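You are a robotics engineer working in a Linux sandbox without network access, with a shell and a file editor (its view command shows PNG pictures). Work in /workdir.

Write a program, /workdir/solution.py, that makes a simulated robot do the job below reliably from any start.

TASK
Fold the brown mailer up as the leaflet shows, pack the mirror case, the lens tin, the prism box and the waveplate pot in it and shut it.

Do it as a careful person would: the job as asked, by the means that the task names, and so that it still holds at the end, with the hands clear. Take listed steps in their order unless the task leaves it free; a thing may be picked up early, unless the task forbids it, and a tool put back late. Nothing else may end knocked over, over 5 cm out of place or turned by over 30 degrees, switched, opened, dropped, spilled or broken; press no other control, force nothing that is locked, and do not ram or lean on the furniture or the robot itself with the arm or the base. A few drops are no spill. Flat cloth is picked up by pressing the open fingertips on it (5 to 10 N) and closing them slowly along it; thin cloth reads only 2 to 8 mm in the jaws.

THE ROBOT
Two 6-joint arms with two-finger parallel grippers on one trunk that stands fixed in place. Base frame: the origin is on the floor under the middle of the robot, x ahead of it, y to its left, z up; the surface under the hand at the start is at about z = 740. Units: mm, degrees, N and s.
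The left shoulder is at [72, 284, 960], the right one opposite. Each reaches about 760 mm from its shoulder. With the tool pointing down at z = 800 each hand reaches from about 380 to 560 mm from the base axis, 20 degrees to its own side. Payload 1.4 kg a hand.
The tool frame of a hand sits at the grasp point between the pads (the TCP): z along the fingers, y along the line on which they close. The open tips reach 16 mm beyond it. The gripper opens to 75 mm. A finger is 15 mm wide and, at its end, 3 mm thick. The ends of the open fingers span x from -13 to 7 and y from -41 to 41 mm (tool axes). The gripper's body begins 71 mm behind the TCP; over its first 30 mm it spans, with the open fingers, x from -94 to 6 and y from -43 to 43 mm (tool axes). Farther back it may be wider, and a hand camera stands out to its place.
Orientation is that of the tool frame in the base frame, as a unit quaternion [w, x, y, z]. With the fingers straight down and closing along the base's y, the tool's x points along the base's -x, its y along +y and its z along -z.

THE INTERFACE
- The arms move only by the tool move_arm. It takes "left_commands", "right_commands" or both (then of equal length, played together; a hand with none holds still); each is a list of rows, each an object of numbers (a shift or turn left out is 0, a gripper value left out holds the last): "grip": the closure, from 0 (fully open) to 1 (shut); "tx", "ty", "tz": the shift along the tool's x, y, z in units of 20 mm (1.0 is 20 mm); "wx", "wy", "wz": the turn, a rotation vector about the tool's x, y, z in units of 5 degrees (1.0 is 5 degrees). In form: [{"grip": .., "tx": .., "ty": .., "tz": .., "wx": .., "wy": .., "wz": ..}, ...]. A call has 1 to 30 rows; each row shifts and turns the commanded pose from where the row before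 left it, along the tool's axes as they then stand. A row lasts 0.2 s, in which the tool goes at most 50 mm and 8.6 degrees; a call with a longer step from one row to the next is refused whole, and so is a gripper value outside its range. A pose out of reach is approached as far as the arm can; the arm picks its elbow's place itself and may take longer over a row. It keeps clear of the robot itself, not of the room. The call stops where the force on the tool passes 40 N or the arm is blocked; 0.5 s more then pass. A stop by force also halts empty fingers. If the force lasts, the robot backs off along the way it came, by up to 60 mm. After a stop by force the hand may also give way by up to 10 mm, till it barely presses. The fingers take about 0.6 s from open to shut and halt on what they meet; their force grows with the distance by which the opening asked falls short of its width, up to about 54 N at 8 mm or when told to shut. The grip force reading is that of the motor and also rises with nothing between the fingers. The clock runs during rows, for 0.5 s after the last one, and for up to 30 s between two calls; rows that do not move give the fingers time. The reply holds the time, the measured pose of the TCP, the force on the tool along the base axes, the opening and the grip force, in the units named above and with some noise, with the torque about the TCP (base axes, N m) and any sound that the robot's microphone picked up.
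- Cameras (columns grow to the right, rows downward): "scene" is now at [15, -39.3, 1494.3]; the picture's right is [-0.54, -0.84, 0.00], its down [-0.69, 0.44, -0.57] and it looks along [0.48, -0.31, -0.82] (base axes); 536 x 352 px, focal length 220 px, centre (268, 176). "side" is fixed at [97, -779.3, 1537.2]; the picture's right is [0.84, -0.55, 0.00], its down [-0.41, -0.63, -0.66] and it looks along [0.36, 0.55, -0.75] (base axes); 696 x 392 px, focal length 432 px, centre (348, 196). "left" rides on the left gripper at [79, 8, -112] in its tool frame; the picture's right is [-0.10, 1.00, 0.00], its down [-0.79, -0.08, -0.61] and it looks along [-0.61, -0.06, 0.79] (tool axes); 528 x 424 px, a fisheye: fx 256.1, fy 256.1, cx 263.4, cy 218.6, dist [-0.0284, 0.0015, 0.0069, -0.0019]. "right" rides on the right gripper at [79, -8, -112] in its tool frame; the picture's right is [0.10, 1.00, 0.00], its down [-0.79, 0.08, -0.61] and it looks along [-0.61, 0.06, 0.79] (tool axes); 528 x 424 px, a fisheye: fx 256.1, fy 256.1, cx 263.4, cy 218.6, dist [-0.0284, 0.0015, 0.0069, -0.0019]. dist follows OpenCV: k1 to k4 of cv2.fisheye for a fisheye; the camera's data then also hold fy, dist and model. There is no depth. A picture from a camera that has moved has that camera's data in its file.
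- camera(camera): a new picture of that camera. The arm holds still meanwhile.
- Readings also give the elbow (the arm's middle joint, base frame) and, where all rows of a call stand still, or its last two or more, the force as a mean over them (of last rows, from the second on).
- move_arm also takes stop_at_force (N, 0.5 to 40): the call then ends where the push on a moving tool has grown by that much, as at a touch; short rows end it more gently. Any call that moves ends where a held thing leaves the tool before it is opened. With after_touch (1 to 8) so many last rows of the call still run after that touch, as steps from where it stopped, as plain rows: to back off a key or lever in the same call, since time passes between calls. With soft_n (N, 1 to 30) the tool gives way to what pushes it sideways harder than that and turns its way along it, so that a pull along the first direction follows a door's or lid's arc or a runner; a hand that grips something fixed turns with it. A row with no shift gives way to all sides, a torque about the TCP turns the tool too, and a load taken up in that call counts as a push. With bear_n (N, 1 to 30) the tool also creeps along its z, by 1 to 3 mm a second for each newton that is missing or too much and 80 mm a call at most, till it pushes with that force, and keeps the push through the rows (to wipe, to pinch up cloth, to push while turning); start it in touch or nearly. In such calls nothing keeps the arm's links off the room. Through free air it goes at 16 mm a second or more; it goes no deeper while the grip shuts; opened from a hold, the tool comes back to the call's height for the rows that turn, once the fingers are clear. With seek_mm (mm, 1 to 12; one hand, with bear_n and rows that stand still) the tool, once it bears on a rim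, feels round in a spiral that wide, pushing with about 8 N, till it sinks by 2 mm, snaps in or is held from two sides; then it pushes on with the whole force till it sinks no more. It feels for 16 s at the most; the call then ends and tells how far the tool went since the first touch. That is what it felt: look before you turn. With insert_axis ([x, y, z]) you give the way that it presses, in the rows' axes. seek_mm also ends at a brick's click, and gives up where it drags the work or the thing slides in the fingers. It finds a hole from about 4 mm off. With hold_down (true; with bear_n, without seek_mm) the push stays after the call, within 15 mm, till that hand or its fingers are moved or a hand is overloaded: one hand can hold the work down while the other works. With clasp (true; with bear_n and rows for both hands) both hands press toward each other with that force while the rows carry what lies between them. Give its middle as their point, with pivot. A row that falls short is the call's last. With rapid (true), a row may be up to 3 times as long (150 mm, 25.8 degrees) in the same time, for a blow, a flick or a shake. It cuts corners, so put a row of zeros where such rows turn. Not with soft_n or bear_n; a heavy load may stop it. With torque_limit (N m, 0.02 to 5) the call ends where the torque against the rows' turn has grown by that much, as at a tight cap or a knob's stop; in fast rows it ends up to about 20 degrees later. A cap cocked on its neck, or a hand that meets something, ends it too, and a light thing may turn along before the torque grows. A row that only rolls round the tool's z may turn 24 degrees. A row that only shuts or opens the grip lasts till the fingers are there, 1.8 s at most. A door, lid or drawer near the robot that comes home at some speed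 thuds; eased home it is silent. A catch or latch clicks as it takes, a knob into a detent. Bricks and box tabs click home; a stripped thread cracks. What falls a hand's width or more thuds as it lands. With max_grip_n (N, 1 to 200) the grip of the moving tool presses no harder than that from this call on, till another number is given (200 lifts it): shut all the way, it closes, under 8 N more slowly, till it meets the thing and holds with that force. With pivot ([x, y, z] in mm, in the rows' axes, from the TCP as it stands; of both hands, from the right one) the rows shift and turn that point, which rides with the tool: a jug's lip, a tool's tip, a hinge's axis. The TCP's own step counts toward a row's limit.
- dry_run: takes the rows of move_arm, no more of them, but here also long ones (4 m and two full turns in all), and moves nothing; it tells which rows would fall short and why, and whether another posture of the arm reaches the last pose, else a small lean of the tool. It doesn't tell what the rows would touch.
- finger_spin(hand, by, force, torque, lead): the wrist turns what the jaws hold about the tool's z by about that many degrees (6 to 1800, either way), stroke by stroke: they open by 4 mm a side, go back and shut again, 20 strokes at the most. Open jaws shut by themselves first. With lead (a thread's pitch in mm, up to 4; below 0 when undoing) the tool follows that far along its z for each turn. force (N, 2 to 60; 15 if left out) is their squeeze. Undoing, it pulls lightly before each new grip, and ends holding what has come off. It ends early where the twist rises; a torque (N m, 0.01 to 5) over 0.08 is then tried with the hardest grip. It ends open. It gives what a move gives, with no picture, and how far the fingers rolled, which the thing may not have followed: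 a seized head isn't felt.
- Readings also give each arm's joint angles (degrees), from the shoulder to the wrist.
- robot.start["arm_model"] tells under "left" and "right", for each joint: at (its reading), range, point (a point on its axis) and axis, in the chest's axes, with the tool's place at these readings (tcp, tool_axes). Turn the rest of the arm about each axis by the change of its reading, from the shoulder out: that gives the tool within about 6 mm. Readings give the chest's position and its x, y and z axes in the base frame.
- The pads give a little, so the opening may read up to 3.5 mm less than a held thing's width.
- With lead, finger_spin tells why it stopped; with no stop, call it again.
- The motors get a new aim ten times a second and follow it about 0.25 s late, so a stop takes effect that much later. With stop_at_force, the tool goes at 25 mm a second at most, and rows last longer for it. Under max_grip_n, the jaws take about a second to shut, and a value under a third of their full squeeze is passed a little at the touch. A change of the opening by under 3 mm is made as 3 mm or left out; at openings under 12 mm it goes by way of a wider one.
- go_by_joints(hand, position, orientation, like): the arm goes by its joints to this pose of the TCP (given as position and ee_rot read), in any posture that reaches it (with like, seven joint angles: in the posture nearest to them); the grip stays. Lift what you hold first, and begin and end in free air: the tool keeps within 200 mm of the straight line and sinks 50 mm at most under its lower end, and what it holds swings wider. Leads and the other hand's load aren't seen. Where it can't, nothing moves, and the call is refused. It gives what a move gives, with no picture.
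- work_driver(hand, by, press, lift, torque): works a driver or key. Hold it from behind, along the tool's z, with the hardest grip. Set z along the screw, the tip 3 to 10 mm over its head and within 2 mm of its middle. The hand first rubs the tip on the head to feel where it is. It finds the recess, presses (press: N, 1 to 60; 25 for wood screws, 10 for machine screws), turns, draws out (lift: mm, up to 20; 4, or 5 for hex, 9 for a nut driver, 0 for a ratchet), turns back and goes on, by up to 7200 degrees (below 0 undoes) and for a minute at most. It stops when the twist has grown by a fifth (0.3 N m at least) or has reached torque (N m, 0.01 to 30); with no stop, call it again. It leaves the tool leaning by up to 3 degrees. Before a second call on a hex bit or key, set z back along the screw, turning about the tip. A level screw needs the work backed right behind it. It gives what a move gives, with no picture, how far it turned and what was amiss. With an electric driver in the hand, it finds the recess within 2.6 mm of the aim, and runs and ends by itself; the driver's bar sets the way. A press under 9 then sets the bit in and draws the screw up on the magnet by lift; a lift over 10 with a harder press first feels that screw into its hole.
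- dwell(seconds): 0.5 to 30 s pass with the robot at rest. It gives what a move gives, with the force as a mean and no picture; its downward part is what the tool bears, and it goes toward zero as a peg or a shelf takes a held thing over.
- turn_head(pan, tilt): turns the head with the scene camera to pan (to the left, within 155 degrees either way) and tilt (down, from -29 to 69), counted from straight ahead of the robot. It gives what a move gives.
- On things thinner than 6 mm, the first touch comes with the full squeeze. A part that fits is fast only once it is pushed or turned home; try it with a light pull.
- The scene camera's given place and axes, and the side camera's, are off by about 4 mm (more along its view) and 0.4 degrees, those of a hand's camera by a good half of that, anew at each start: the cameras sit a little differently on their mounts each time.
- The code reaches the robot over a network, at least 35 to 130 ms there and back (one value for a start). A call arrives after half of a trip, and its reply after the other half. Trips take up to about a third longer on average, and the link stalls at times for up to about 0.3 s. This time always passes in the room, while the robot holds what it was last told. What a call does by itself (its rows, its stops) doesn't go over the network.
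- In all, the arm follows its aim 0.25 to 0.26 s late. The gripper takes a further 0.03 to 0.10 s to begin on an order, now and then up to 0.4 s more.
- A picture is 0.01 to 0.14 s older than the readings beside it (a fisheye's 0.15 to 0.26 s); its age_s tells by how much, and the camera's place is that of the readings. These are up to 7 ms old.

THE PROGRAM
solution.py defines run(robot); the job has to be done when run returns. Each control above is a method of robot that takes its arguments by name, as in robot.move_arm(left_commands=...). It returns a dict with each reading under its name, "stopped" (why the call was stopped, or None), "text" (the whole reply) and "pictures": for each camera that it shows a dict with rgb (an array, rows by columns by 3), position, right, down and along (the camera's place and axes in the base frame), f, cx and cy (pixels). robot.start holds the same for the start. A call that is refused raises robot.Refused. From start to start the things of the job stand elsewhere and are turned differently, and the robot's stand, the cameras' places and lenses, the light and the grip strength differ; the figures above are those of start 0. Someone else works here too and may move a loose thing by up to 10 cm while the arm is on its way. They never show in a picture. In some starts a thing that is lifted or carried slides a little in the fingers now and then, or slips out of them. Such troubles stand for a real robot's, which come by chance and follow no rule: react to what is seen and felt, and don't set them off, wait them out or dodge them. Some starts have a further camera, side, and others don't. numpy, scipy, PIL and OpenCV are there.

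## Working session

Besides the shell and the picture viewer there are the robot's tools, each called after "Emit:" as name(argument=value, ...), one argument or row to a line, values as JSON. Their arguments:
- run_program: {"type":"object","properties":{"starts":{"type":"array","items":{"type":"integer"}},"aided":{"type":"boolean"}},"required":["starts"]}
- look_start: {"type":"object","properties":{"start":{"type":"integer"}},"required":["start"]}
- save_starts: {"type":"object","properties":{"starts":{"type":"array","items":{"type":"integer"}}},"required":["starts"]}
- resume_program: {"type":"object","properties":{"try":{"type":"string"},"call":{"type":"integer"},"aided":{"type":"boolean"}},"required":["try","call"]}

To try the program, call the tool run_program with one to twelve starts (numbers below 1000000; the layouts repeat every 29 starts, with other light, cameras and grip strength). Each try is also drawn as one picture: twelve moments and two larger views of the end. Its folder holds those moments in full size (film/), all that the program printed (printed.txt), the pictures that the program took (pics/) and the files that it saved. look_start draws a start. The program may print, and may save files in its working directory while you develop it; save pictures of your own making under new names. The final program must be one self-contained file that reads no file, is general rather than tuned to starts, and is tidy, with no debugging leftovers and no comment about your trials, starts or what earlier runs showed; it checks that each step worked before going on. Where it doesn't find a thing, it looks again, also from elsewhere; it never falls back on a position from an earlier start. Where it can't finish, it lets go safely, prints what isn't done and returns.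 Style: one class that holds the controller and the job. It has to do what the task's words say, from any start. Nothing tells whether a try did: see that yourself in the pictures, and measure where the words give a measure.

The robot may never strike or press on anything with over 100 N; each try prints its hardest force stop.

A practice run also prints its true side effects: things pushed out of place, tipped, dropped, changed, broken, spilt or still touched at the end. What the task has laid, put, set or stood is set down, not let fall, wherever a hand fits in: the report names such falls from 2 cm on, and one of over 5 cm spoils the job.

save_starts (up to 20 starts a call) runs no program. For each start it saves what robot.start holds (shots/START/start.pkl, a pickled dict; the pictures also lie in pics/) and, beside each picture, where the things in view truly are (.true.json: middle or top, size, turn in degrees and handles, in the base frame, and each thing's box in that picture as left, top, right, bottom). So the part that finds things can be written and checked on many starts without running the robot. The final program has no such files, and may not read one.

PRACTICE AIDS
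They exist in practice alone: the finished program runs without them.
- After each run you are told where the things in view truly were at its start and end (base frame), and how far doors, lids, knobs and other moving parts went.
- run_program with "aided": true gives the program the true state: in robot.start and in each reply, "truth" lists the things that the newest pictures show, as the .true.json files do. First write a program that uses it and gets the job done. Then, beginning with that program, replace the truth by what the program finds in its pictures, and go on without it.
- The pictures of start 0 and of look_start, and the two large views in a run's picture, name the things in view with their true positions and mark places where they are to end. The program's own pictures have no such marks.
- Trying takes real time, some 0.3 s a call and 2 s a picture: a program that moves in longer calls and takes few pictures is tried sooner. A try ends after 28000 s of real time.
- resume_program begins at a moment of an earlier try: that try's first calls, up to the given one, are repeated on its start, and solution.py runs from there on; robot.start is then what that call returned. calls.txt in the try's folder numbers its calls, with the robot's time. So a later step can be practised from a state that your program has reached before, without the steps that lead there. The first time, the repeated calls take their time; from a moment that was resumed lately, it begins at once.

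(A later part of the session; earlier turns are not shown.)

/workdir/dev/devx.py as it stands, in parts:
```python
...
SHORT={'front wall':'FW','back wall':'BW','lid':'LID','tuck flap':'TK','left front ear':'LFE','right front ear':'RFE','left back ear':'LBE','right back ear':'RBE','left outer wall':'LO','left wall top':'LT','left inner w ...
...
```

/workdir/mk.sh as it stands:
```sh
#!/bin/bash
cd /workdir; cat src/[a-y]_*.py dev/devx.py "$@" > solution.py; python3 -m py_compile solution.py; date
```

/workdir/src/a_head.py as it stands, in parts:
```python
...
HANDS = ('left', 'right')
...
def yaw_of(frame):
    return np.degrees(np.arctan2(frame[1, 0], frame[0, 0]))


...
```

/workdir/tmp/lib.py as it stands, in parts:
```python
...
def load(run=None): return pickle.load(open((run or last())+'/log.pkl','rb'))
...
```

```bash
cd /workdir && cat src/f_job.py dev/devx.py dev/full.py; cat tmp/lib.py tmp/v.py
```

```text
    # ------------------------------------------------------------------ laying the blank out

    def calibrate(self, views):
        """Learns the errors of the arms and of the scene camera from views of the flat blank."""
        middle = apply(self.mailer, MIDDLE)
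        for hand in HANDS:
            out = -SIDE[hand]
            for x, y, z, heading, ahead, outward in views:
                point = (x, out * y + .5 * middle[1], z)
                heading = out * heading + .5 * np.degrees(np.arctan2(middle[1], 400))
                self.move({hand: [aim(point, lean(heading, ahead, out * outward), width=75)]}, WORLD, swing=True, still=2)
                self.view_blank(hand)
            self.home(hand)
        if {view[0] for view in self.views} != set(HANDS):
            raise RuntimeError('the hand cameras do not see the mailer')
        self.fit_mailer(*self.glance(), {'camera': 1})

    def stroke(self, goal):
        """Plans as much of the way to a lie as two fingertips can slide the blank: their tracks on the table."""
        start = np.r_[apply(self.mailer, MIDDLE)[:2], yaw_of(self.mailer)]
        end = np.r_[apply(flat(*goal), MIDDLE)[:2], start[2] + wrap(goal[2] - start[2])]
        spots = np.array([(x, y, CARD + 1) for x in range(-220, 221, 20) for y in range(-110, 301, 20)
                          if abs(x) < (85 if y > 115 else 230 if abs(y) < 50 else 145)]) - MIDDLE
        apart = np.linalg.norm(spots[:, None] - spots, axis=-1)
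        for share in (1, .7, .5, .35, .2):
            lies = np.linspace(start, start + share * (end - start), 6)
            tracks = np.array([apply(flat(*lie), spots) for lie in lies])
            strain = {}
            for hand in HANDS:
                distances = self.facing(hand, tracks)[1]
                fits = ((tracks[..., 0] > 305) & (distances > 245) & (distances < 535)).all(0)
                strain[hand] = np.where(fits, np.maximum(distances.max(0) - 430, 0), np.inf)
            clear = (tracks[:, :, None, 1] - tracks[:, None, :, 1]).min(0) > 180
            merit = np.where(clear & (apart > 250), np.minimum(apart, 330) - .5 * (strain['left'][:, None] + strain['right']), -np.inf)
            if merit.max() > -np.inf:
                pair = np.unravel_index(merit.argmax(), merit.shape)
                return {hand: tracks[:, spot] for hand, spot in zip(HANDS, pair)}, flat(*lies[-1]) @ pose(np.negative(MIDDLE))
        raise RuntimeError('the mailer is out of reach')

    def slide(self, goal, press=6.):
        """Presses two fingertips on the flat blank and slides it toward a lie."""
        def touching(hand, point, height=0., force=(0, 0, 0)):
            bearing, distance = self.facing(hand, point)
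            return aim(point + (0, 0, height), turn(z=bearing) @ lean(0, -np.clip((distance - 380) / 5, 0, 30)), force, 0)

        tracks, frame = self.stroke(goal)
        paths = {hand: [touching(hand, point, 0, (.5 * press + .4) * along - (0, 0, press))
                        for point, along in zip(track, unit(np.gradient(track, axis=0)))] for hand, track in tracks.items()}
        self.move({hand: [touching(hand, track[0], 90)] for hand, track in tracks.items()}, WORLD, swing=True)
        self.move({hand: [touching(hand, track[0], 12)] for hand, track in tracks.items()}, WORLD)
        self.move({hand: [touching(hand, track[0]), touching(hand, track[0], 0, (0, 0, -press)), paths[hand][0]]
                   for hand, track in tracks.items()}, WORLD, mm=5)
        self.move({hand: path[1:-1] for hand, path in paths.items()}, WORLD, mm=12)
        self.guide({hand: path[-1:] for hand, path in paths.items()}, (1, 1, 0), WORLD, mm=12)
        self.move({hand: [touching(hand, track[-1], 0, (0, 0, -press))] for hand, track in tracks.items()}, WORLD)
        self.rise(*HANDS, height=90)
        self.mailer = frame
        self.home()
        self.locate(place=25)

    def lay_out(self):
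        """Clears the table's middle and slides the blank there, with its lid to one side. Gives the hand at its front."""
        self.survey()
        self.calibrate(FIRST_VIEWS)
        front = min(HANDS, key=lambda hand: abs(wrap(SIDEWAYS[hand][2] - yaw_of(self.mailer))))
        goal = SIDEWAYS[front]
        self.make_room(goal)
        self.locate(place=25)
        self.keep('room')
        for _ in range(7):
            if np.hypot(*self.mailer[:2, 3] - goal[:2]) < 14 and abs(wrap(goal[2] - yaw_of(self.mailer))) < 4.5:
                break
            self.slide(goal)
        self.lies.append([*self.mailer[:2, 3], yaw_of(self.mailer)])
        self.calibrate(SECOND_VIEWS)
        return front

    # ------------------------------------------------------------------ the job

    def expect(self, **angles):
        """Notes the angles that creases should have now."""
        self.angles.update({name.replace('_', ' '): angle for name, angle in angles.items()})

    def take_hold(self, worker):
        """Pins the mailer by its front wall with the other hand, for this hand to work on its side."""
        worker, holder = self.assign(worker)
        self.locate(back_wall=5, front_wall=3, lid=2)
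        if not self.pinch(holder):
            raise RuntimeError('the front wall is not in the fingers')
        self.move({holder: [self.pinching(force=(0, 0, -15))]})
        self.locate(place=4, back_wall=3, front_wall=2)

    def release(self, holder):
        self.unpinch(holder)
        self.withdraw(holder)

    def fold_walls(self, front):
        self.loosen_walls(front)
        self.expect(front_wall=17, back_wall=5)
        self.locate(front_wall=15, back_wall=5)
        self.fold_back_wall(front)
        self.expect(back_wall=86, left_back_ear=-9, right_back_ear=-9)
        self.locate(front_wall=5, back_wall=10, lid=3)
        self.keep('back')
        self.fold_front_wall(front)
        self.expect(front_wall=87, left_front_ear=-10, right_front_ear=-10)
        self.home()
        self.locate(front_wall=10, back_wall=5, lid=2)

    def fold_sides(self, first):
        first, second = self.assign(first)
        if not self.pinch(second):
            raise RuntimeError('the front wall is not in the fingers')
        self.carry(second, UPRIGHT + (10, 0, 0))
        self.move({second: [self.pinching(force=(0, 0, -15))]})
        self.expect(back_wall=80)
        self.locate(place=6, back_wall=8, front_wall=2)
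        self.keep('turned')
        self.fold_ears(first)
        self.angles.update({f'{first} front ear': 90, f'{first} back ear': 90})
        self.release(second)
        self.take_hold(second)
        self.fold_ears(second)
        self.angles.update({f'{second} front ear': 90, f'{second} back ear': 90})
        self.keep('ears')
        self.raise_side(second, first)
        self.angles[f'{second} outer wall'] = 42
        self.release(first)
        self.take_hold(first)
        self.raise_side(first, second)
        self.angles[f'{first} outer wall'] = 42
        self.square_back_wall(first)
        self.expect(back_wall=87)
        self.locate(place=6, back_wall=5, left_outer_wall=8, right_outer_wall=8)
        self.keep('raised')
        for worker in (first, second):
            if worker == second:
                self.release(second)
                self.take_hold(second)
            self.heard = ''
            self.roll_side(worker)
            self.withdraw(worker)
            if 'click' not in self.heard:
                raise RuntimeError(f'the {worker} wall has not clicked home')
            self.angles.update({f'{worker} outer wall': 90, f'{worker} wall top': 85, f'{worker} inner wall': 95})
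            self.expect(back_wall=89, front_wall=90)
            self.keep('roll' + worker[0])
        self.move({first: [self.pinching()]})
        self.locate(place=6, lid=3)
        self.carry(first, UPRIGHT)
        self.release(first)

    def fold_flaps(self, first):
        for worker in (first, OTHER[first]):
            worker, holder = self.assign(worker)
            self.locate(lid=4, left_wing=5, right_wing=5)
            self.hold_floor(holder)
            self.fold_wing(worker)
            self.angles[f'{worker} wing'] = 100
            self.rise(holder, height=130)
            self.withdraw(holder)
        self.keep('wings')
        self.locate(lid=4, left_wing=8, right_wing=8)
        self.hold_wall(holder)
        self.fold_tuck(worker)
        self.rise(holder, height=130)
        self.expect(lid=-15, tuck_flap=55)
        self.home()
        self.locate(lid=6, tuck_flap=10)

    def pack(self):
        for name in SLOTS:
            self.find_things()
            self.locate(lid=2)
            self.put_in(name)
            self.packed[name] = np.array([SLOTS[name][0], SLOTS[name][2], 90])
            self.things.pop(name)
            self.home()
            self.note('packed', thing=(name, apply(self.mailer, (*self.packed[name][:2], 0))))

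    def shut(self):
        worker, holder = self.assign('left')
        self.locate(lid=3)
        self.hold_wall(holder)
        self.shut_lid(worker)
        self.press_lid(worker)
        self.rise(holder, height=130)
        self.home()
        self.expect(lid=90, tuck_flap=90)
        self.locate(lid=5, tuck_flap=5)

    def do_job(self):
        front = self.lay_out()
        self.keep('laid')
        self.fold_walls(front)
        self.keep('walls')
        self.fold_sides(front)
        self.keep('sides')
        self.fold_flaps(front)
        self.keep('flaps')
        self.pack()
        self.keep('packed')
        self.shut()

import pickle, os
np.set_printoptions(precision=1, suppress=True, linewidth=200)
SHORT={'front wall':'FW','back wall':'BW','lid':'LID','tuck flap':'TK','left front ear':'LFE','right front ear':'RFE','left back ear':'LBE','right back ear':'RBE','left outer wall':'LO','left wall top':'LT','left inner wall':'LI','right outer wall':'RO','right wall top':'RT','right inner wall':'RI','left lid wing':'LW','right lid wing':'RW'}
def tidy(o): return re.sub(r'\[ +','[',re.sub(r' +',' ',o.replace('. ',' ').replace('.]',']').replace('-0 ','0 ').replace('-0]','0]')))
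class Dev(MailerPacker):
    side=1
    def __init__(s, robot, state=None):
        s.log=[]; s.calls=0; s.T={}; s.shown={}; s.lines=[]
        if state:
            s.__dict__.update(pickle.load(open(f'/workdir/{state}.pkl','rb'))); s.robot=robot; s.now=robot.start if 'left_position' in robot.start else s.now
        else: super().__init__(robot)
        s.lines=[]; s.take(robot.start)
    def say(s,o): s.lines.append(tidy(o))
    def take(s,r):
        s.T.update({t['name']:t for t in r.get('truth',[])})
    def call(s,name,**kw):
        r=super().call(name,**kw); s.calls+=1; s.take(r)
        for l in r['text'].split('\n'):
            if not l.startswith(('left_','right_','chest','head','clock','taken')) and 'allow a turn' not in l and 'stops so far' not in l and 'hardest press' not in l and l.strip(): s.say(f'   >> {s.calls} {l[:200]}')
        s.log.append(dict(name=name,call=s.calls,reply=r,now={k:v for k,v in s.now.items() if k not in('pictures','truth')},errors={h:a.errors.copy() for h,a in s.arms.items()},mailer=s.mailer.copy(),T=dict(s.T),angles=dict(s.angles),eye=s.eye_error.copy(),things=dict(s.things),clutter=s.clutter))
        return r
    def keep(s,name):
        s.say(f'== state {name} call {s.calls}')
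        pickle.dump({k:v for k,v in s.__dict__.items() if k not in ('robot','log')},open(f'{name}.pkl','wb'))
    def save(s): pickle.dump(s.log,open('log.pkl','wb')); open('notes.txt','w').write('\n'.join(s.lines)+'\n')
    def pic(s,c='scene'):
        try: return s.look(c) if c in HANDS else s.call('camera',camera=c)
        except s.robot.Refused: return None
    def true_lie(s):
        m=s.T['brown mailer']; return [m['centre'][0],m['centre'][1],m['yaw']]
    def sync(s): s.mailer=flat(*s.true_lie())
    def ang(s): return {v:s.T['brown mailer '+k]['now'] for k,v in SHORT.items() if 'brown mailer '+k in s.T}
    def note(s,tag,*hands,frame=None,thing=None):
        o=f'{tag} #{s.calls}'; frame=s.work() if frame is None else frame
        if 'brown mailer' in s.T:
            m=s.T['brown mailer']; D=inverse(s.mailer)@flat(*s.true_lie()); o+=f' d={D[0,3]:.0f},{D[1,3]:.0f},{yaw_of(D):.0f}'+(f' tilt {m["tilt"]}' if m.get('tilt') else '')
            for k,v in s.ang().items():
                if abs(v-s.shown.get(k,0))>1.5: o+=f' {k}={v:.0f}'; s.shown[k]=v
        if thing and thing[0] in s.T: t=s.T[thing[0]]; o+=f' true-est {np.array(t["centre"][:2])-thing[1][:2]} z{t["centre"][2]:.0f} yaw {t["yaw"]:.0f} tilt {t["tilt"]}'
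        for h in hands:
            want=apply(inverse(frame)@s.true_chain(h,s.arms[h].joints)[0],(0,0,TIP)); tip=apply(inverse(frame)@s.tool(h),(0,0,TIP))
            o+=f' | {h[0]} {tip.round(0)} e{(tip-want).round(0)} F{(np.array(s.now[h+"_contact_force"])@frame[:3,:3]).round(0)} w{s.now[h+"_width"]:.1f}'
        s.say(o)
    def fit_mailer(s,picture,camera,spreads):
        s.log and s.log[-1].setdefault('fits',[]).append((s.mailer.copy(),dict(s.angles),s.eye_error.copy(),spreads))
        ok=super().fit_mailer(picture,camera,spreads); A=s.ang()
        s.note(f'  fit{"" if ok else " FAILED"} {s.fitness[0]:.2f} b{s.bias:.1f} '+' '.join(f"{v}~{s.angles.get(k,0):.0f}"+(f"({A[v]:.0f})" if v in A else '') for k,v in ((k.replace('lid wing','wing'),v) for k,v in SHORT.items()) if k in spreads)+(f' eye{s.eye_error}' if 'camera' in spreads else ''))
        return ok
    def view_blank(s,hand):
        n=len(s.views); before=s.arms[hand].errors.copy(); ok=super().view_blank(hand)
        if not ok: s.say(f'  no view {hand}')
        return ok
    def calibrate(s,views):
        super().calibrate(views); f=s.fit_arms(); r=f.fun[32+3*len(s.lies):].reshape(-1,6)
        s.say(f'cal {[a.errors.round(1) for a in s.arms.values()]} res mm {(np.linalg.norm(r[:,:3],axis=1)*.6).round(1)} deg {(np.linalg.norm(r[:,3:],axis=1)*.12).round(1)}')
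def run(robot):
    global D
    D=None
    try: job(robot); print('DONE',D.calls)
    except Exception as e:
        import traceback; o=f'ABORT #{D.calls} {e!r} '+' '.join(f'{f.name}:{f.lineno}' for f in traceback.extract_tb(e.__traceback__)[2:]); print(o); D.say(o); D.pic('scene'); D.pic('side'); D.note('end')
    finally:
        if D is not None: D.save()
def dev(robot,state=None):
    global D
    D=Dev(robot,state); return D
def job(robot):
    dev(robot).do_job()
import glob,pickle,sys,os
exec(''.join(open(f).read() for f in sorted(glob.glob('/workdir/src/[a-y]_*.py')))+open('/workdir/dev/devx.py').read())
def blank(st=24):
    class R: start=pickle.load(open(f'/workdir/shots/{st}/start.pkl','rb'))
    return Dev(R)
def last(k=-1): return sorted(glob.glob('/workdir/runs/*'))[k]
def load(run=None): return pickle.load(open((run or last())+'/log.pkl','rb'))
def bright(im,g=.7): return (255*(im/255.)**g).astype(np.uint8)
def sheet(ims,cols,w=None,name='a'):
    w=w or ims[0].shape[1]; ims=[cv2.resize(i,(w,int(i.shape[0]*w/i.shape[1])),interpolation=cv2.INTER_CUBIC if w>i.shape[1] else cv2.INTER_AREA) for i in ims]
    h=max(i.shape[0] for i in ims); ims=[np.pad(i,((0,h-i.shape[0]),(0,0),(0,0))) for i in ims]
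    ims+=[ims[0]*0]*(-len(ims)%cols)
    cv2.imwrite(f'/workdir/tmp/{name}.png',np.vstack([np.hstack(ims[i:i+cols]) for i in range(0,len(ims),cols)])[...,::-1])
def trace(L,a=0,b=9999):
    for e in L:
        if a<=e['call']<=b and 'brown mailer' in e['T']:
            m=e['T']['brown mailer']; print(e['call'],e['name'],m['centre'],m['yaw'],m['tilt'],[np.round(e['now'][h+'_position']).tolist() for h in HANDS],' '.join('%s=%.0f'%(v,e['T']['brown mailer '+k]['now']) for k,v in SHORT.items() if 'brown mailer '+k in e['T'] and v in ('FW','BW','LID','TK','LW','RW')))
exec(open('/workdir/tmp/lib.py').read())
L=load(); ims=[]
for e in L:
    for c,p in e['reply'].get('pictures',{}).items():
        if e['name']=='camera' and (len(sys.argv)<2 or c==sys.argv[1]):
            im=p['rgb']; 
            if c in('scene','side'):
                cam=camera_pose(p); u=project(p,cam,apply(e['mailer'],(0,0,90))[None])[0].astype(int); r=75 if c=='scene' else 90
                im=np.pad(im,((r,r),(r,r),(0,0)))[u[1]:u[1]+2*r,u[0]:u[0]+2*r]
            im=cv2.resize(bright(im),(380,380*im.shape[0]//im.shape[1]),interpolation=cv2.INTER_CUBIC); cv2.putText(im,str(e['call']),(5,20),0,.6,(255,255,0),2); ims.append(im)
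sheet(ims[-12:],4)
```

```bash
cd /workdir
./mk.sh dev/full.py
```

```text
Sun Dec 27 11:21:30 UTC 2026
```

Emit:
run_program(
  starts=[24],
  aided=true,
)

```text
start 24: the program ran to its end; ended at 327 s after 148 calls; force stops 0; side effects: none; picture: runs/054_start24/film.png
truly, at the start (base frame, mm): brown mailer middle [378.0, -29.0, 741.0], turned -79.0 degrees; mirror case middle [577.0, 299.0, 749.0], turned -42.0 degrees; brown mailer inside top [382.0, -28.0, 743.0], turned -79.0 degrees; lens tin middle [486.0, 336.0, 749.0], turned 67.0 degrees; prism box middle [292.0, -280.0, 749.0], turned 128.0 degrees; waveplate pot middle [483.0, -475.0, 749.0], turned -160.0 degrees; brown mailer left outer wall middle [351.0, 108.0, 741.0], turned to 0.0 degrees (shut 90.0, open 0.0); brown mailer left wall top middle [345.0, 143.0, 741.0], turned to 0.0 degrees (shut 90.0, open 0.0); brown mailer right front ear middle [308.0, -180.0, 741.0], turned to -0.0 degrees (shut 90.0, open 0.0); brown mailer left front ear middle [257.0, 85.0, 741.0], turned to -0.0 degrees (shut 90.0, open 0.0); brown mailer left inner wall middle [338.0, 176.0, 741.0], turned to 0.0 degrees (shut 90.0, open 0.0); brown mailer front wall middle [282.0, -48.0, 741.0], turned to 0.0 degrees (shut 90.0, open 0.0); brown mailer right outer wall middle [404.0, -167.0, 741.0], turned to 0.0 degrees (shut 90.0, open 0.0); brown mailer right wall top middle [411.0, -201.0, 741.0], turned to 0.0 degrees (shut 90.0, open 0.0); brown mailer left back ear middle [447.0, 122.0, 741.0], turned to 0.0 degrees (shut 90.0, open 0.0); brown mailer right inner wall middle [417.0, -235.0, 741.0], turned to 0.0 degrees (shut 90.0, open 0.0)
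truly, at the end (base frame, mm): brown mailer middle [404.0, -106.0, 741.0], turned -15.0 degrees; mirror case middle [488.0, 426.0, 749.0], turned 16.0 degrees; brown mailer inside top [405.0, -102.0, 743.0], turned -15.0 degrees; lens tin middle [397.0, 433.0, 749.0], turned 83.0 degrees; prism box middle [402.0, -394.0, 749.0], turned 164.0 degrees; waveplate pot middle [483.0, -475.0, 749.0], turned -160.0 degrees; brown mailer front wall middle [379.0, -201.0, 742.0], turned to 0.1 degrees (shut 90.0, open 0.0); brown mailer left front ear middle [249.0, -166.0, 742.0], turned to 0.1 degrees (shut 90.0, open 0.0); brown mailer right front ear middle [510.0, -233.0, 742.0], turned to 0.0 degrees (shut 90.0, open 0.0); brown mailer lid middle [452.0, 82.0, 742.0], turned to -0.1 degrees (shut 90.0, open 0.0); brown mailer back wall middle [428.0, -11.0, 742.0], turned to 0.1 degrees (shut 90.0, open 0.0); brown mailer left lid wing middle [336.0, 114.0, 742.0], turned to 0.4 degrees (shut 90.0, open 0.0); brown mailer left back ear middle [297.0, 22.0, 742.0], turned to 0.2 degrees (shut 90.0, open 0.0); brown mailer left outer wall middle [268.0, -71.0, 742.0], turned to 0.1 degrees (shut 90.0, open 0.0); brown mailer tuck flap middle [476.0, 172.0, 742.0], turned to 0.4 degrees (shut 90.0, open 0.0); brown mailer left wall top middle [234.0, -62.0, 742.0], turned to -0.0 degrees (shut 90.0, open 0.0)
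truly, parts that move: brown mailer left outer wall turns from 90 (shut) to 0 (open) degrees: 0 at the start, -4.5 to 0.4 on the way, 0.1 at the end; brown mailer left wall top turns from 90 (shut) to 0 (open) degrees: 0 at the start, -1.3 to 0 on the way, -0 at the end; brown mailer right front ear turns from 90 (shut) to 0 (open) degrees: -0 at the start, -0 to 0.1 on the way, 0 at the end; brown mailer left front ear turns from 90 (shut) to 0 (open) degrees: -0 at the start, -0 to 0.1 on the way, 0.1 at the end; brown mailer left inner wall turns from 90 (shut) to 0 (open) degrees: 0 at the start, -0.1 to 0 on the way, -0.1 at the end; brown mailer front wall turns from 90 (shut) to 0 (open) degrees: 0 at the start, -0.1 to 8.1 on the way, 0.1 at the end; brown mailer right outer wall turns from 90 (shut) to 0 (open) degrees: 0 at the start, 0 to 0 on the way, 0 at the end; brown mailer right wall top turns from 90 (shut) to 0 (open) degrees: 0 at the start, 0 to 0.4 on the way, 0.1 at the end
ABORT #146 RuntimeError('the mailer is not to be seen as it should be') do_job:1458 fold_walls:1366 locate:1038
```

```bash
cd /workdir && cat runs/054_start24/notes.txt
```

```text
 fit 0.95 b0.5 #3 d=9,-5,-0
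 fit 0.95 b-0.6 eye[4.2 13.8 1 0.2 0.6 0.6] #22 d=-1,10,1
cal [array([0.6, -0.3, 0.5, -0.3, -0.3, -1.2, 0.6, -0.4, 0.2, 0.6, -0.9, -0.7, 2.9, -0.2, 0 , 0 ]), array([-0.2, 0.1, -0.7, 2.8, 0.7, -0.7, -0.3, 0.1, 0.2, 0.7, 1.4, -2.5, 3.2, -0.2, 0.1, 0.1])] res mm [1.7 0.6 0.8 1 0.5 0.4 0.6 0.7] deg [0.1 0.2 0.3 0.1 0.1 0.2 0.1 0 ]
things {'mirror case': 0.87, 'lens tin': 0.87, 'prism box': 0.84, 'waveplate pot': 0.83} #24 d=-1,10,1
see mirror case 0.81 [2.5 -0.5 0.7] #26 d=-1,10,1 true-est [2.4 6.4] z749 yaw -42 tilt 0
guide [1 0 -1] #28 d=-1,10,1 | l [-282 259 29] e[0 -1 1] F[0 -1 0] w75.0
down #29 d=-1,10,1 | l [573 292 749] e[-1 -1 1] F[1 0 1] w75.0
things {'mirror case': 0.87, 'lens tin': 0.86, 'prism box': 0.84, 'waveplate pot': 0.83} #35 d=-1,10,1
see mirror case 0.82 [0.5 0 0.3] #37 d=-1,10,1 true-est [4.8 5.4] z749 yaw -49 tilt 0
guide [0 0 0] #39 d=-1,10,1 | l [-254 194 28] e[1 1 0] F[0 0 1] w74.4
down #40 d=-1,10,1 | l [513 253 749] e[0 -1 1] F[0 0 1] w74.4
things {'mirror case': 0.9, 'lens tin': 0.86, 'prism box': 0.84, 'waveplate pot': 0.83} #50 d=-1,10,1
see lens tin 0.74 [1.2 1.1 -1.2] #52 d=-1,10,1 true-est [3.6 3.6] z749 yaw 67 tilt 0
guide [-1 0 0] #54 d=-1,10,1 | l [-337 178 28] e[1 1 0] F[1 3 0] w73.2
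down #55 d=-1,10,1 | l [483 331 749] e[0 -2 1] F[-1 -1 1] w73.2
things {'mirror case': 0.9, 'lens tin': 0.88, 'prism box': 0.84, 'waveplate pot': 0.83} #65 d=-1,10,1
see prism box 0.80 [1.2 -2 0 ] #67 d=-1,10,1 true-est [9.2 3.2] z749 yaw 128 tilt 0
guide [0 -1 0] #69 d=-1,10,1 | r [231 -128 28] e[-2 1 0] F[0 -1 1] w63.9
down #70 d=-1,10,1 | r [283 -282 748] e[0 2 0] F[-1 0 2] w63.9
things {'mirror case': 0.9, 'lens tin': 0.88, 'prism box': 0.85, 'waveplate pot': 0.83} #80 d=-1,10,1
 fit 0.95 b-0.6 #81 d=-1,9,1
== state room call 81
guide [-1 -3 0] #87 d=11,10,56 | l [-126 -34 4] e[3 -12 0] F[-1 1 6] w0.0 | r [147 122 7] e[-3 2 3] F[1 -3 5] w0.0
 fit 0.95 b-0.4 #91 d=7,7,0
guide [-12 -4 0] #97 d=13,15,10 | l [-109 179 4] e[-15 -6 0] F[1 1 5] w0.0 | r [108 -74 5] e[11 11 1] F[1 2 4] w0.0
 fit 0.95 b-0.5 #101 d=8,5,0
 fit 0.95 b-0.2 eye[5.6 16.5 -1.1 0.3 0.6 0.9] #120 d=9,6,1
cal [array([0.7, 0.2, 0.8, -0.2, -0.4, -1.1, 0.3, -0.7, 0.1, 0.6, -1.1, -0.9, 2.9, -0.2, 0.1, 0.1]), array([-0.4, 0 , -0.2, 2.8, 0.7, -0.8, -0.1, 0 , 0.1, 0.7, 1.6, -2.3, 3.8, -0.2, 0.1, 0 ])] res mm [1.4 0.4 1.3 1 0.4 0.5 0.9 0.6 0.4 0.9 0.9 0.6 0.9 1.6 1 1.1] deg [0.2 0.2 0.3 0.2 0.2 0.2 0.2 0.1 0.2 0.1 0.2 0.2 0.2 0.1 0.2 0.2]
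== state laid call 120
lift #127 d=10,9,1 tilt 25 FW=8 BW=15 LID=9 LO=-4 | r [-36 -97 100] e[-1 -9 2] F[-1 -9 4] w30.6
hook #130 d=11,1,1 FW=0 BW=0 LID=0 LO=0 | r [-29 -44 123] e[6 16 17] F[0 0 -1] w0.0
 fit 0.95 b-0.5 FW~-1(-0) BW~-0(0) #134 d=9,6,0
BW 130 #140 d=9,6,0 | l [-7 28 31] e[-7 -10 -11] F[-3 2 0] w0.0
BW max #143 d=10,6,0 | l [-10 23 5] e[-10 -1 -23] F[-2 2 3] w0.0
BW rest #145 d=10,6,0
 fit FAILED 0.70 b0.6 FW~-1(0) BW~86(0) LID~0(-0) #146 d=10,6,0
 fit FAILED 0.56 b2.1 FW~-1(0) BW~86(0) LID~0(-0) #146 d=100,39,40
ABORT #146 RuntimeError('the mailer is not to be seen as it should be') do_job:1458 fold_walls:1366 locate:1038
end #148 d=100,39,40
```

View /workdir/runs/054_start24/film.png

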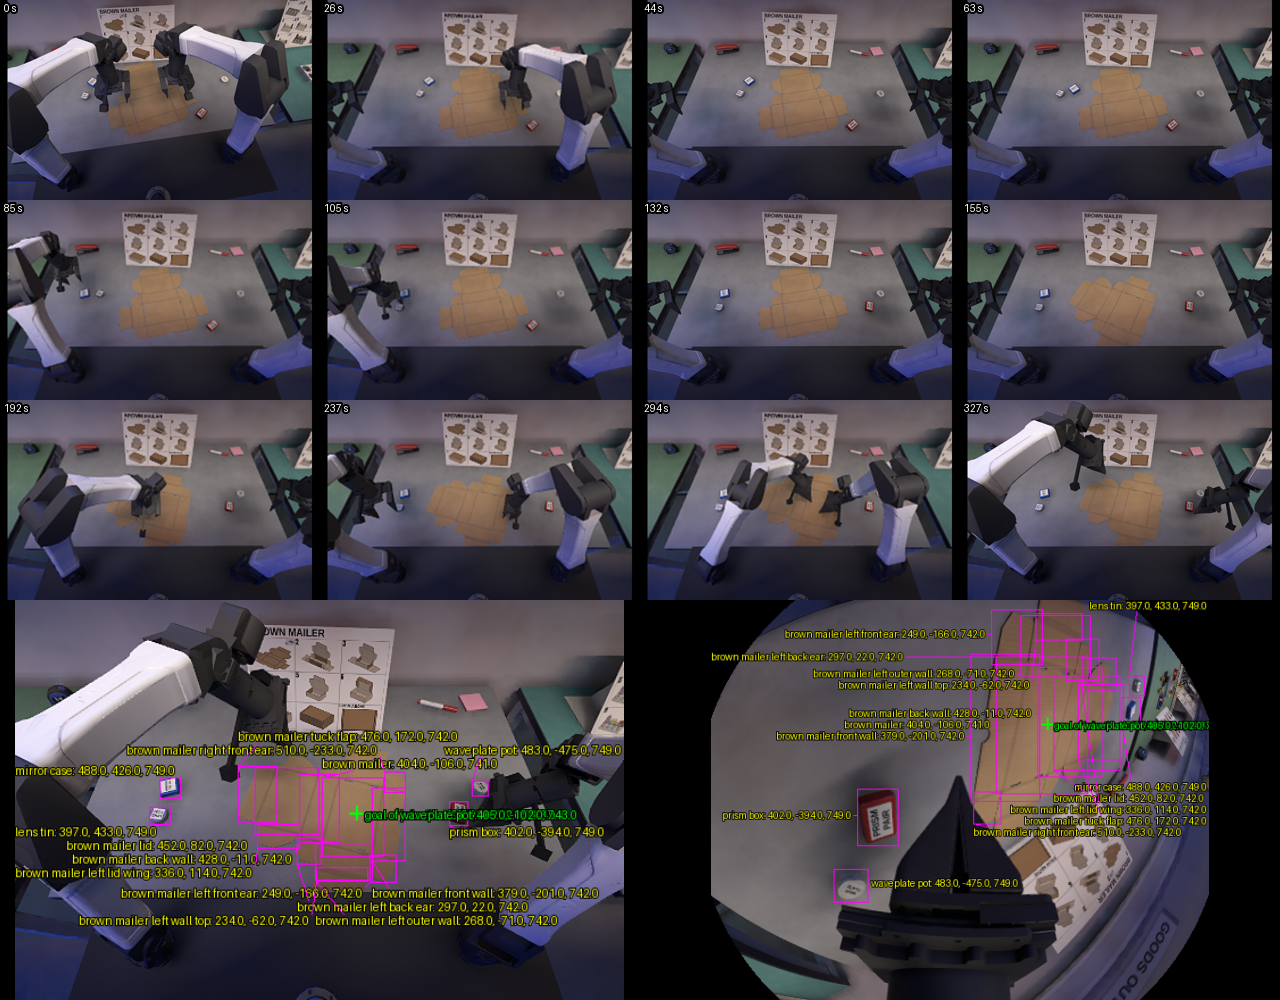

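```bash
cd /workdir && cat > tmp/t.py <<'E'
exec(open('/workdir/tmp/lib.py').read())
L=load()
for e in L:
    if 81<=e['call']<=136:
        m=e['T']['brown mailer']; M=e['mailer']
        print(e['call'],e['name'],m['centre'],m['yaw'],m['tilt'],'est',M[:2,3].round(),round(yaw_of(M)),[(np.round(e['now'][h+'_position']).astype(int).tolist(),np.round(e['now'][h+'_contact_force']).astype(int).tolist()) for h in HANDS],' '.join('%s=%.0f'%(v,e['T']['brown mailer '+k]['now']) for k,v in SHORT.items() if 'brown mailer '+k in e['T'] and v in ('FW','BW','LID')))
E
python3 tmp/t.py
```

```text
81 camera [378.0, -29.0, 741.0] -79.0 0 est [369. -31.] -80 [([241, 476, 988], [0, 1, 0]), ([250, -475, 983], [0, 1, 0])] FW=0 BW=0 LID=-0
82 move_arm [378.0, -29.0, 741.0] -79.0 0 est [369. -32.] -80 [([461, 89, 853], [-1, 0, 0]), ([315, -179, 851], [0, -1, 1])] FW=0 BW=0 LID=-0
83 move_arm [378.0, -29.0, 741.0] -79.0 0 est [369. -32.] -80 [([462, 87, 775], [-1, 0, 0]), ([315, -178, 771], [0, 0, 1])] FW=0 BW=0 LID=-0
84 move_arm [378.0, -29.0, 741.0] -79.0 0 est [369. -32.] -80 [([457, 87, 760], [4, -2, 8]), ([316, -180, 758], [-2, 1, 9])] FW=0 BW=-0 LID=0
85 move_arm [375.0, -39.0, 742.0] -36.0 0 est [369. -32.] -80 [([340, 96, 760], [3, 1, 6]), ([486, -173, 762], [-1, 0, 6])] FW=0 BW=-0 LID=0
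86 move_arm [380.0, -42.0, 742.0] -25.0 0 est [369. -32.] -80 [([317, 84, 760], [5, -1, 6]), ([518, -148, 764], [-4, -1, 5])] FW=0 BW=-0 LID=0
87 move_arm [381.0, -41.0, 742.0] -24.0 0 est [369. -32.] -80 [([317, 85, 760], [1, 1, 6]), ([521, -147, 764], [-3, -2, 5])] FW=0 BW=-0 LID=0
88 move_arm [381.0, -41.0, 742.0] -24.0 0 est [369. -32.] -80 [([319, 85, 760], [0, -1, 6]), ([520, -147, 764], [4, 1, 6])] FW=0 BW=-0 LID=0
89 move_arm [381.0, -41.0, 742.0] -24.0 0 est [369. -32.] -80 [([324, 87, 847], [0, 0, -2]), ([520, -149, 848], [0, 0, 0])] FW=0 BW=-0 LID=0
90 move_arm [381.0, -41.0, 742.0] -24.0 0 est [395. -40.] -12 [([240, 473, 988], [2, 1, 0]), ([251, -472, 984], [2, -1, 1])] FW=0 BW=-0 LID=0
91 camera [381.0, -41.0, 742.0] -24.0 0 est [395. -40.] -12 [([240, 473, 988], [2, 1, 0]), ([251, -472, 984], [2, -1, 1])] FW=0 BW=-0 LID=0
92 move_arm [381.0, -41.0, 742.0] -24.0 0 est [372. -45.] -24 [([384, 160, 850], [-2, 2, 0]), ([390, -162, 851], [-2, -1, 1])] FW=0 BW=-0 LID=0
93 move_arm [381.0, -41.0, 742.0] -24.0 0 est [372. -45.] -24 [([382, 158, 772], [0, 1, 1]), ([389, -161, 773], [0, -1, 1])] FW=0 BW=-0 LID=0
94 move_arm [381.0, -41.0, 742.0] -23.0 0 est [372. -45.] -24 [([377, 159, 758], [5, -1, 7]), ([392, -162, 758], [-6, -1, 6])] FW=0 BW=-0 LID=0
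95 move_arm [389.0, -36.0, 742.0] -15.0 0 est [372. -45.] -24 [([352, 162, 759], [4, 0, 4]), ([439, -151, 759], [-2, 0, 4])] FW=0 BW=-0 LID=0
96 move_arm [390.0, -36.0, 741.0] -14.0 0 est [372. -45.] -24 [([349, 162, 759], [4, 0, 5]), ([448, -149, 760], [-3, 0, 6])] FW=0 BW=-0 LID=0
97 move_arm [390.0, -36.0, 741.0] -14.0 0 est [372. -45.] -24 [([350, 164, 759], [1, 0, 5]), ([448, -148, 761], [2, 1, 4])] FW=0 BW=-0 LID=0
98 move_arm [390.0, -36.0, 741.0] -14.0 0 est [372. -45.] -24 [([352, 162, 759], [1, 0, 6]), ([446, -148, 760], [2, 1, 3])] FW=0 BW=-0 LID=0
99 move_arm [390.0, -36.0, 742.0] -14.0 0 est [372. -45.] -24 [([358, 161, 850], [0, 1, -1]), ([438, -154, 845], [2, 2, -1])] FW=0 BW=-0 LID=0
100 move_arm [390.0, -36.0, 742.0] -14.0 0 est [395. -40.] -12 [([239, 474, 988], [1, 1, -1]), ([252, -474, 984], [1, -1, 0])] FW=0 BW=-0 LID=0
101 camera [390.0, -36.0, 742.0] -14.0 0 est [395. -40.] -12 [([239, 474, 988], [1, 1, -1]), ([252, -474, 984], [1, -1, 0])] FW=0 BW=-0 LID=0
102 move_arm [390.0, -36.0, 742.0] -14.0 0 est [381. -39.] -14 [([334, 66, 849], [-1, 1, 0]), ([252, -474, 984], [0, 0, 1])] FW=0 BW=-0 LID=0
103 camera [390.0, -36.0, 742.0] -14.0 0 est [381. -39.] -14 [([334, 66, 849], [-1, 1, 0]), ([252, -474, 984], [0, 0, 1])] FW=0 BW=-0 LID=0
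104 move_arm [390.0, -36.0, 742.0] -14.0 0 est [381. -39.] -15 [([374, 192, 832], [1, 0, 0]), ([252, -474, 984], [1, -1, 0])] FW=0 BW=-0 LID=0
105 camera [390.0, -36.0, 742.0] -14.0 0 est [381. -39.] -15 [([374, 192, 832], [1, 0, 0]), ([252, -474, 984], [1, -1, 0])] FW=0 BW=-0 LID=0
106 move_arm [390.0, -36.0, 742.0] -14.0 0 est [381. -38.] -14 [([406, 37, 877], [0, 1, 0]), ([252, -474, 984], [1, 0, 0])] FW=0 BW=-0 LID=0
107 camera [390.0, -36.0, 742.0] -14.0 0 est [381. -38.] -14 [([406, 37, 877], [0, 1, 0]), ([252, -474, 984], [1, 0, 0])] FW=0 BW=-0 LID=0
108 move_arm [390.0, -36.0, 742.0] -14.0 0 est [380. -38.] -15 [([304, 46, 850], [1, -1, 0]), ([252, -474, 984], [0, -1, 0])] FW=0 BW=-0 LID=0
109 camera [390.0, -36.0, 742.0] -14.0 0 est [380. -38.] -15 [([304, 46, 850], [1, -1, 0]), ([252, -474, 984], [0, -1, 0])] FW=0 BW=-0 LID=0
110 move_arm [390.0, -36.0, 742.0] -14.0 0 est [380. -38.] -14 [([242, 474, 988], [1, 0, 0]), ([252, -474, 984], [1, -1, 1])] FW=0 BW=-0 LID=0
111 move_arm [390.0, -36.0, 742.0] -14.0 0 est [380. -38.] -14 [([242, 474, 988], [0, 0, -1]), ([337, -39, 848], [-1, 0, 0])] FW=0 BW=-0 LID=0
112 camera [390.0, -36.0, 742.0] -14.0 0 est [380. -38.] -14 [([242, 474, 988], [0, 0, -1]), ([337, -39, 848], [-1, 0, 0])] FW=0 BW=-0 LID=0
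113 move_arm [390.0, -36.0, 742.0] -14.0 0 est [380. -38.] -14 [([242, 474, 989], [0, 1, -1]), ([379, -167, 834], [1, 0, 0])] FW=0 BW=-0 LID=0
114 camera [390.0, -36.0, 742.0] -14.0 0 est [380. -38.] -14 [([242, 474, 989], [0, 1, -1]), ([379, -167, 834], [1, 0, 0])] FW=0 BW=-0 LID=0
115 move_arm [390.0, -36.0, 742.0] -14.0 0 est [380. -39.] -14 [([242, 474, 989], [0, 0, -1]), ([407, -6, 881], [-1, -1, 1])] FW=0 BW=-0 LID=0
116 camera [390.0, -36.0, 742.0] -14.0 0 est [380. -39.] -14 [([242, 474, 989], [0, 0, -1]), ([407, -6, 881], [-1, -1, 1])] FW=0 BW=-0 LID=0
117 move_arm [390.0, -36.0, 742.0] -14.0 0 est [380. -39.] -14 [([242, 474, 989], [0, 0, -1]), ([301, -17, 849], [1, 2, -1])] FW=0 BW=-0 LID=0
118 camera [390.0, -36.0, 742.0] -14.0 0 est [380. -39.] -14 [([242, 474, 989], [0, 0, -1]), ([301, -17, 849], [1, 2, -1])] FW=0 BW=-0 LID=0
119 move_arm [390.0, -36.0, 742.0] -14.0 0 est [380. -40.] -15 [([243, 474, 989], [1, 1, 0]), ([253, -474, 986], [-1, 1, -2])] FW=0 BW=-0 LID=0
120 camera [390.0, -36.0, 742.0] -14.0 0 est [380. -40.] -15 [([243, 474, 989], [1, 1, 0]), ([253, -474, 986], [-1, 1, -2])] FW=0 BW=-0 LID=0
121 move_arm [390.0, -36.0, 742.0] -14.0 0 est [380. -40.] -15 [([243, 475, 990], [-1, 0, 0]), ([325, -143, 777], [0, -1, 1])] FW=0 BW=-0 LID=0
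122 move_arm [390.0, -36.0, 742.0] -14.0 0 est [380. -40.] -15 [([284, 378, 926], [0, 0, 0]), ([326, -143, 772], [0, 0, 0])] FW=0 BW=-0 LID=0
123 move_arm [390.0, -36.0, 742.0] -14.0 0 est [380. -40.] -15 [([322, 285, 862], [-1, 1, 0]), ([325, -142, 770], [1, 0, 0])] FW=0 BW=-0 LID=0
124 move_arm [390.0, -36.0, 742.0] -14.0 0 est [380. -40.] -15 [([358, 193, 792], [-1, 0, 0]), ([325, -142, 766], [-1, -1, 0])] FW=0 BW=-0 LID=0
125 move_arm [391.0, -40.0, 742.0] -14.0 0 est [380. -40.] -15 [([369, 156, 760], [-1, 9, 27]), ([326, -141, 764], [-1, 0, 1])] FW=0 BW=-0 LID=-0
126 move_arm [391.0, -40.0, 742.0] -14.0 0 est [380. -40.] -15 [([369, 154, 759], [1, 13, 26]), ([326, -136, 763], [-4, -10, 0])] FW=-0 BW=-0 LID=-0
127 move_arm [392.0, -33.0, 780.0] -14.0 25 est [380. -40.] -15 [([369, 154, 759], [2, 14, 27]), ([332, -107, 856], [-3, -8, 4])] FW=8 BW=15 LID=9
128 move_arm [391.0, -40.0, 742.0] -14.0 0 est [380. -40.] -15 [([369, 155, 758], [1, 8, 28]), ([325, -151, 788], [2, 1, -1])] FW=1 BW=-0 LID=0
129 move_arm [391.0, -40.0, 742.0] -14.0 0 est [380. -40.] -15 [([369, 156, 758], [0, 8, 26]), ([317, -166, 758], [-5, -22, 12])] FW=-0 BW=-0 LID=0
130 move_arm [391.0, -41.0, 742.0] -14.0 0 est [380. -40.] -15 [([369, 154, 759], [0, 9, 26]), ([345, -81, 880], [0, 0, -1])] FW=-0 BW=-0 LID=-0
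131 move_arm [391.0, -41.0, 742.0] -14.0 0 est [380. -40.] -15 [([369, 155, 759], [0, 9, 28]), ([316, -180, 813], [0, 1, -2])] FW=-0 BW=-0 LID=-0
132 move_arm [403.0, -106.0, 742.0] -15.0 0 est [380. -40.] -15 [([402, 77, 782], [0, -1, -2]), ([316, -180, 813], [0, 0, -1])] FW=-0 BW=0 LID=-0
133 move_arm [403.0, -106.0, 742.0] -15.0 0 est [380. -40.] -15 [([403, 77, 782], [1, 1, 0]), ([317, -180, 845], [0, -1, -2])] FW=-0 BW=0 LID=-0
134 camera [403.0, -106.0, 742.0] -15.0 0 est [380. -40.] -15 [([403, 77, 782], [1, 1, 0]), ([317, -180, 845], [0, -1, -2])] FW=-0 BW=0 LID=-0
135 move_arm [403.0, -106.0, 742.0] -15.0 0 est [ 393. -110.] -15 [([484, 237, 831], [-5, -2, 0]), ([318, -180, 845], [0, 0, 0])] FW=-0 BW=0 LID=-0
136 move_arm [403.0, -106.0, 742.0] -15.0 0 est [ 393. -110.] -15 [([484, 237, 831], [-3, -1, 0]), ([366, -117, 776], [0, 0, 1])] FW=-0 BW=0 LID=-0
```

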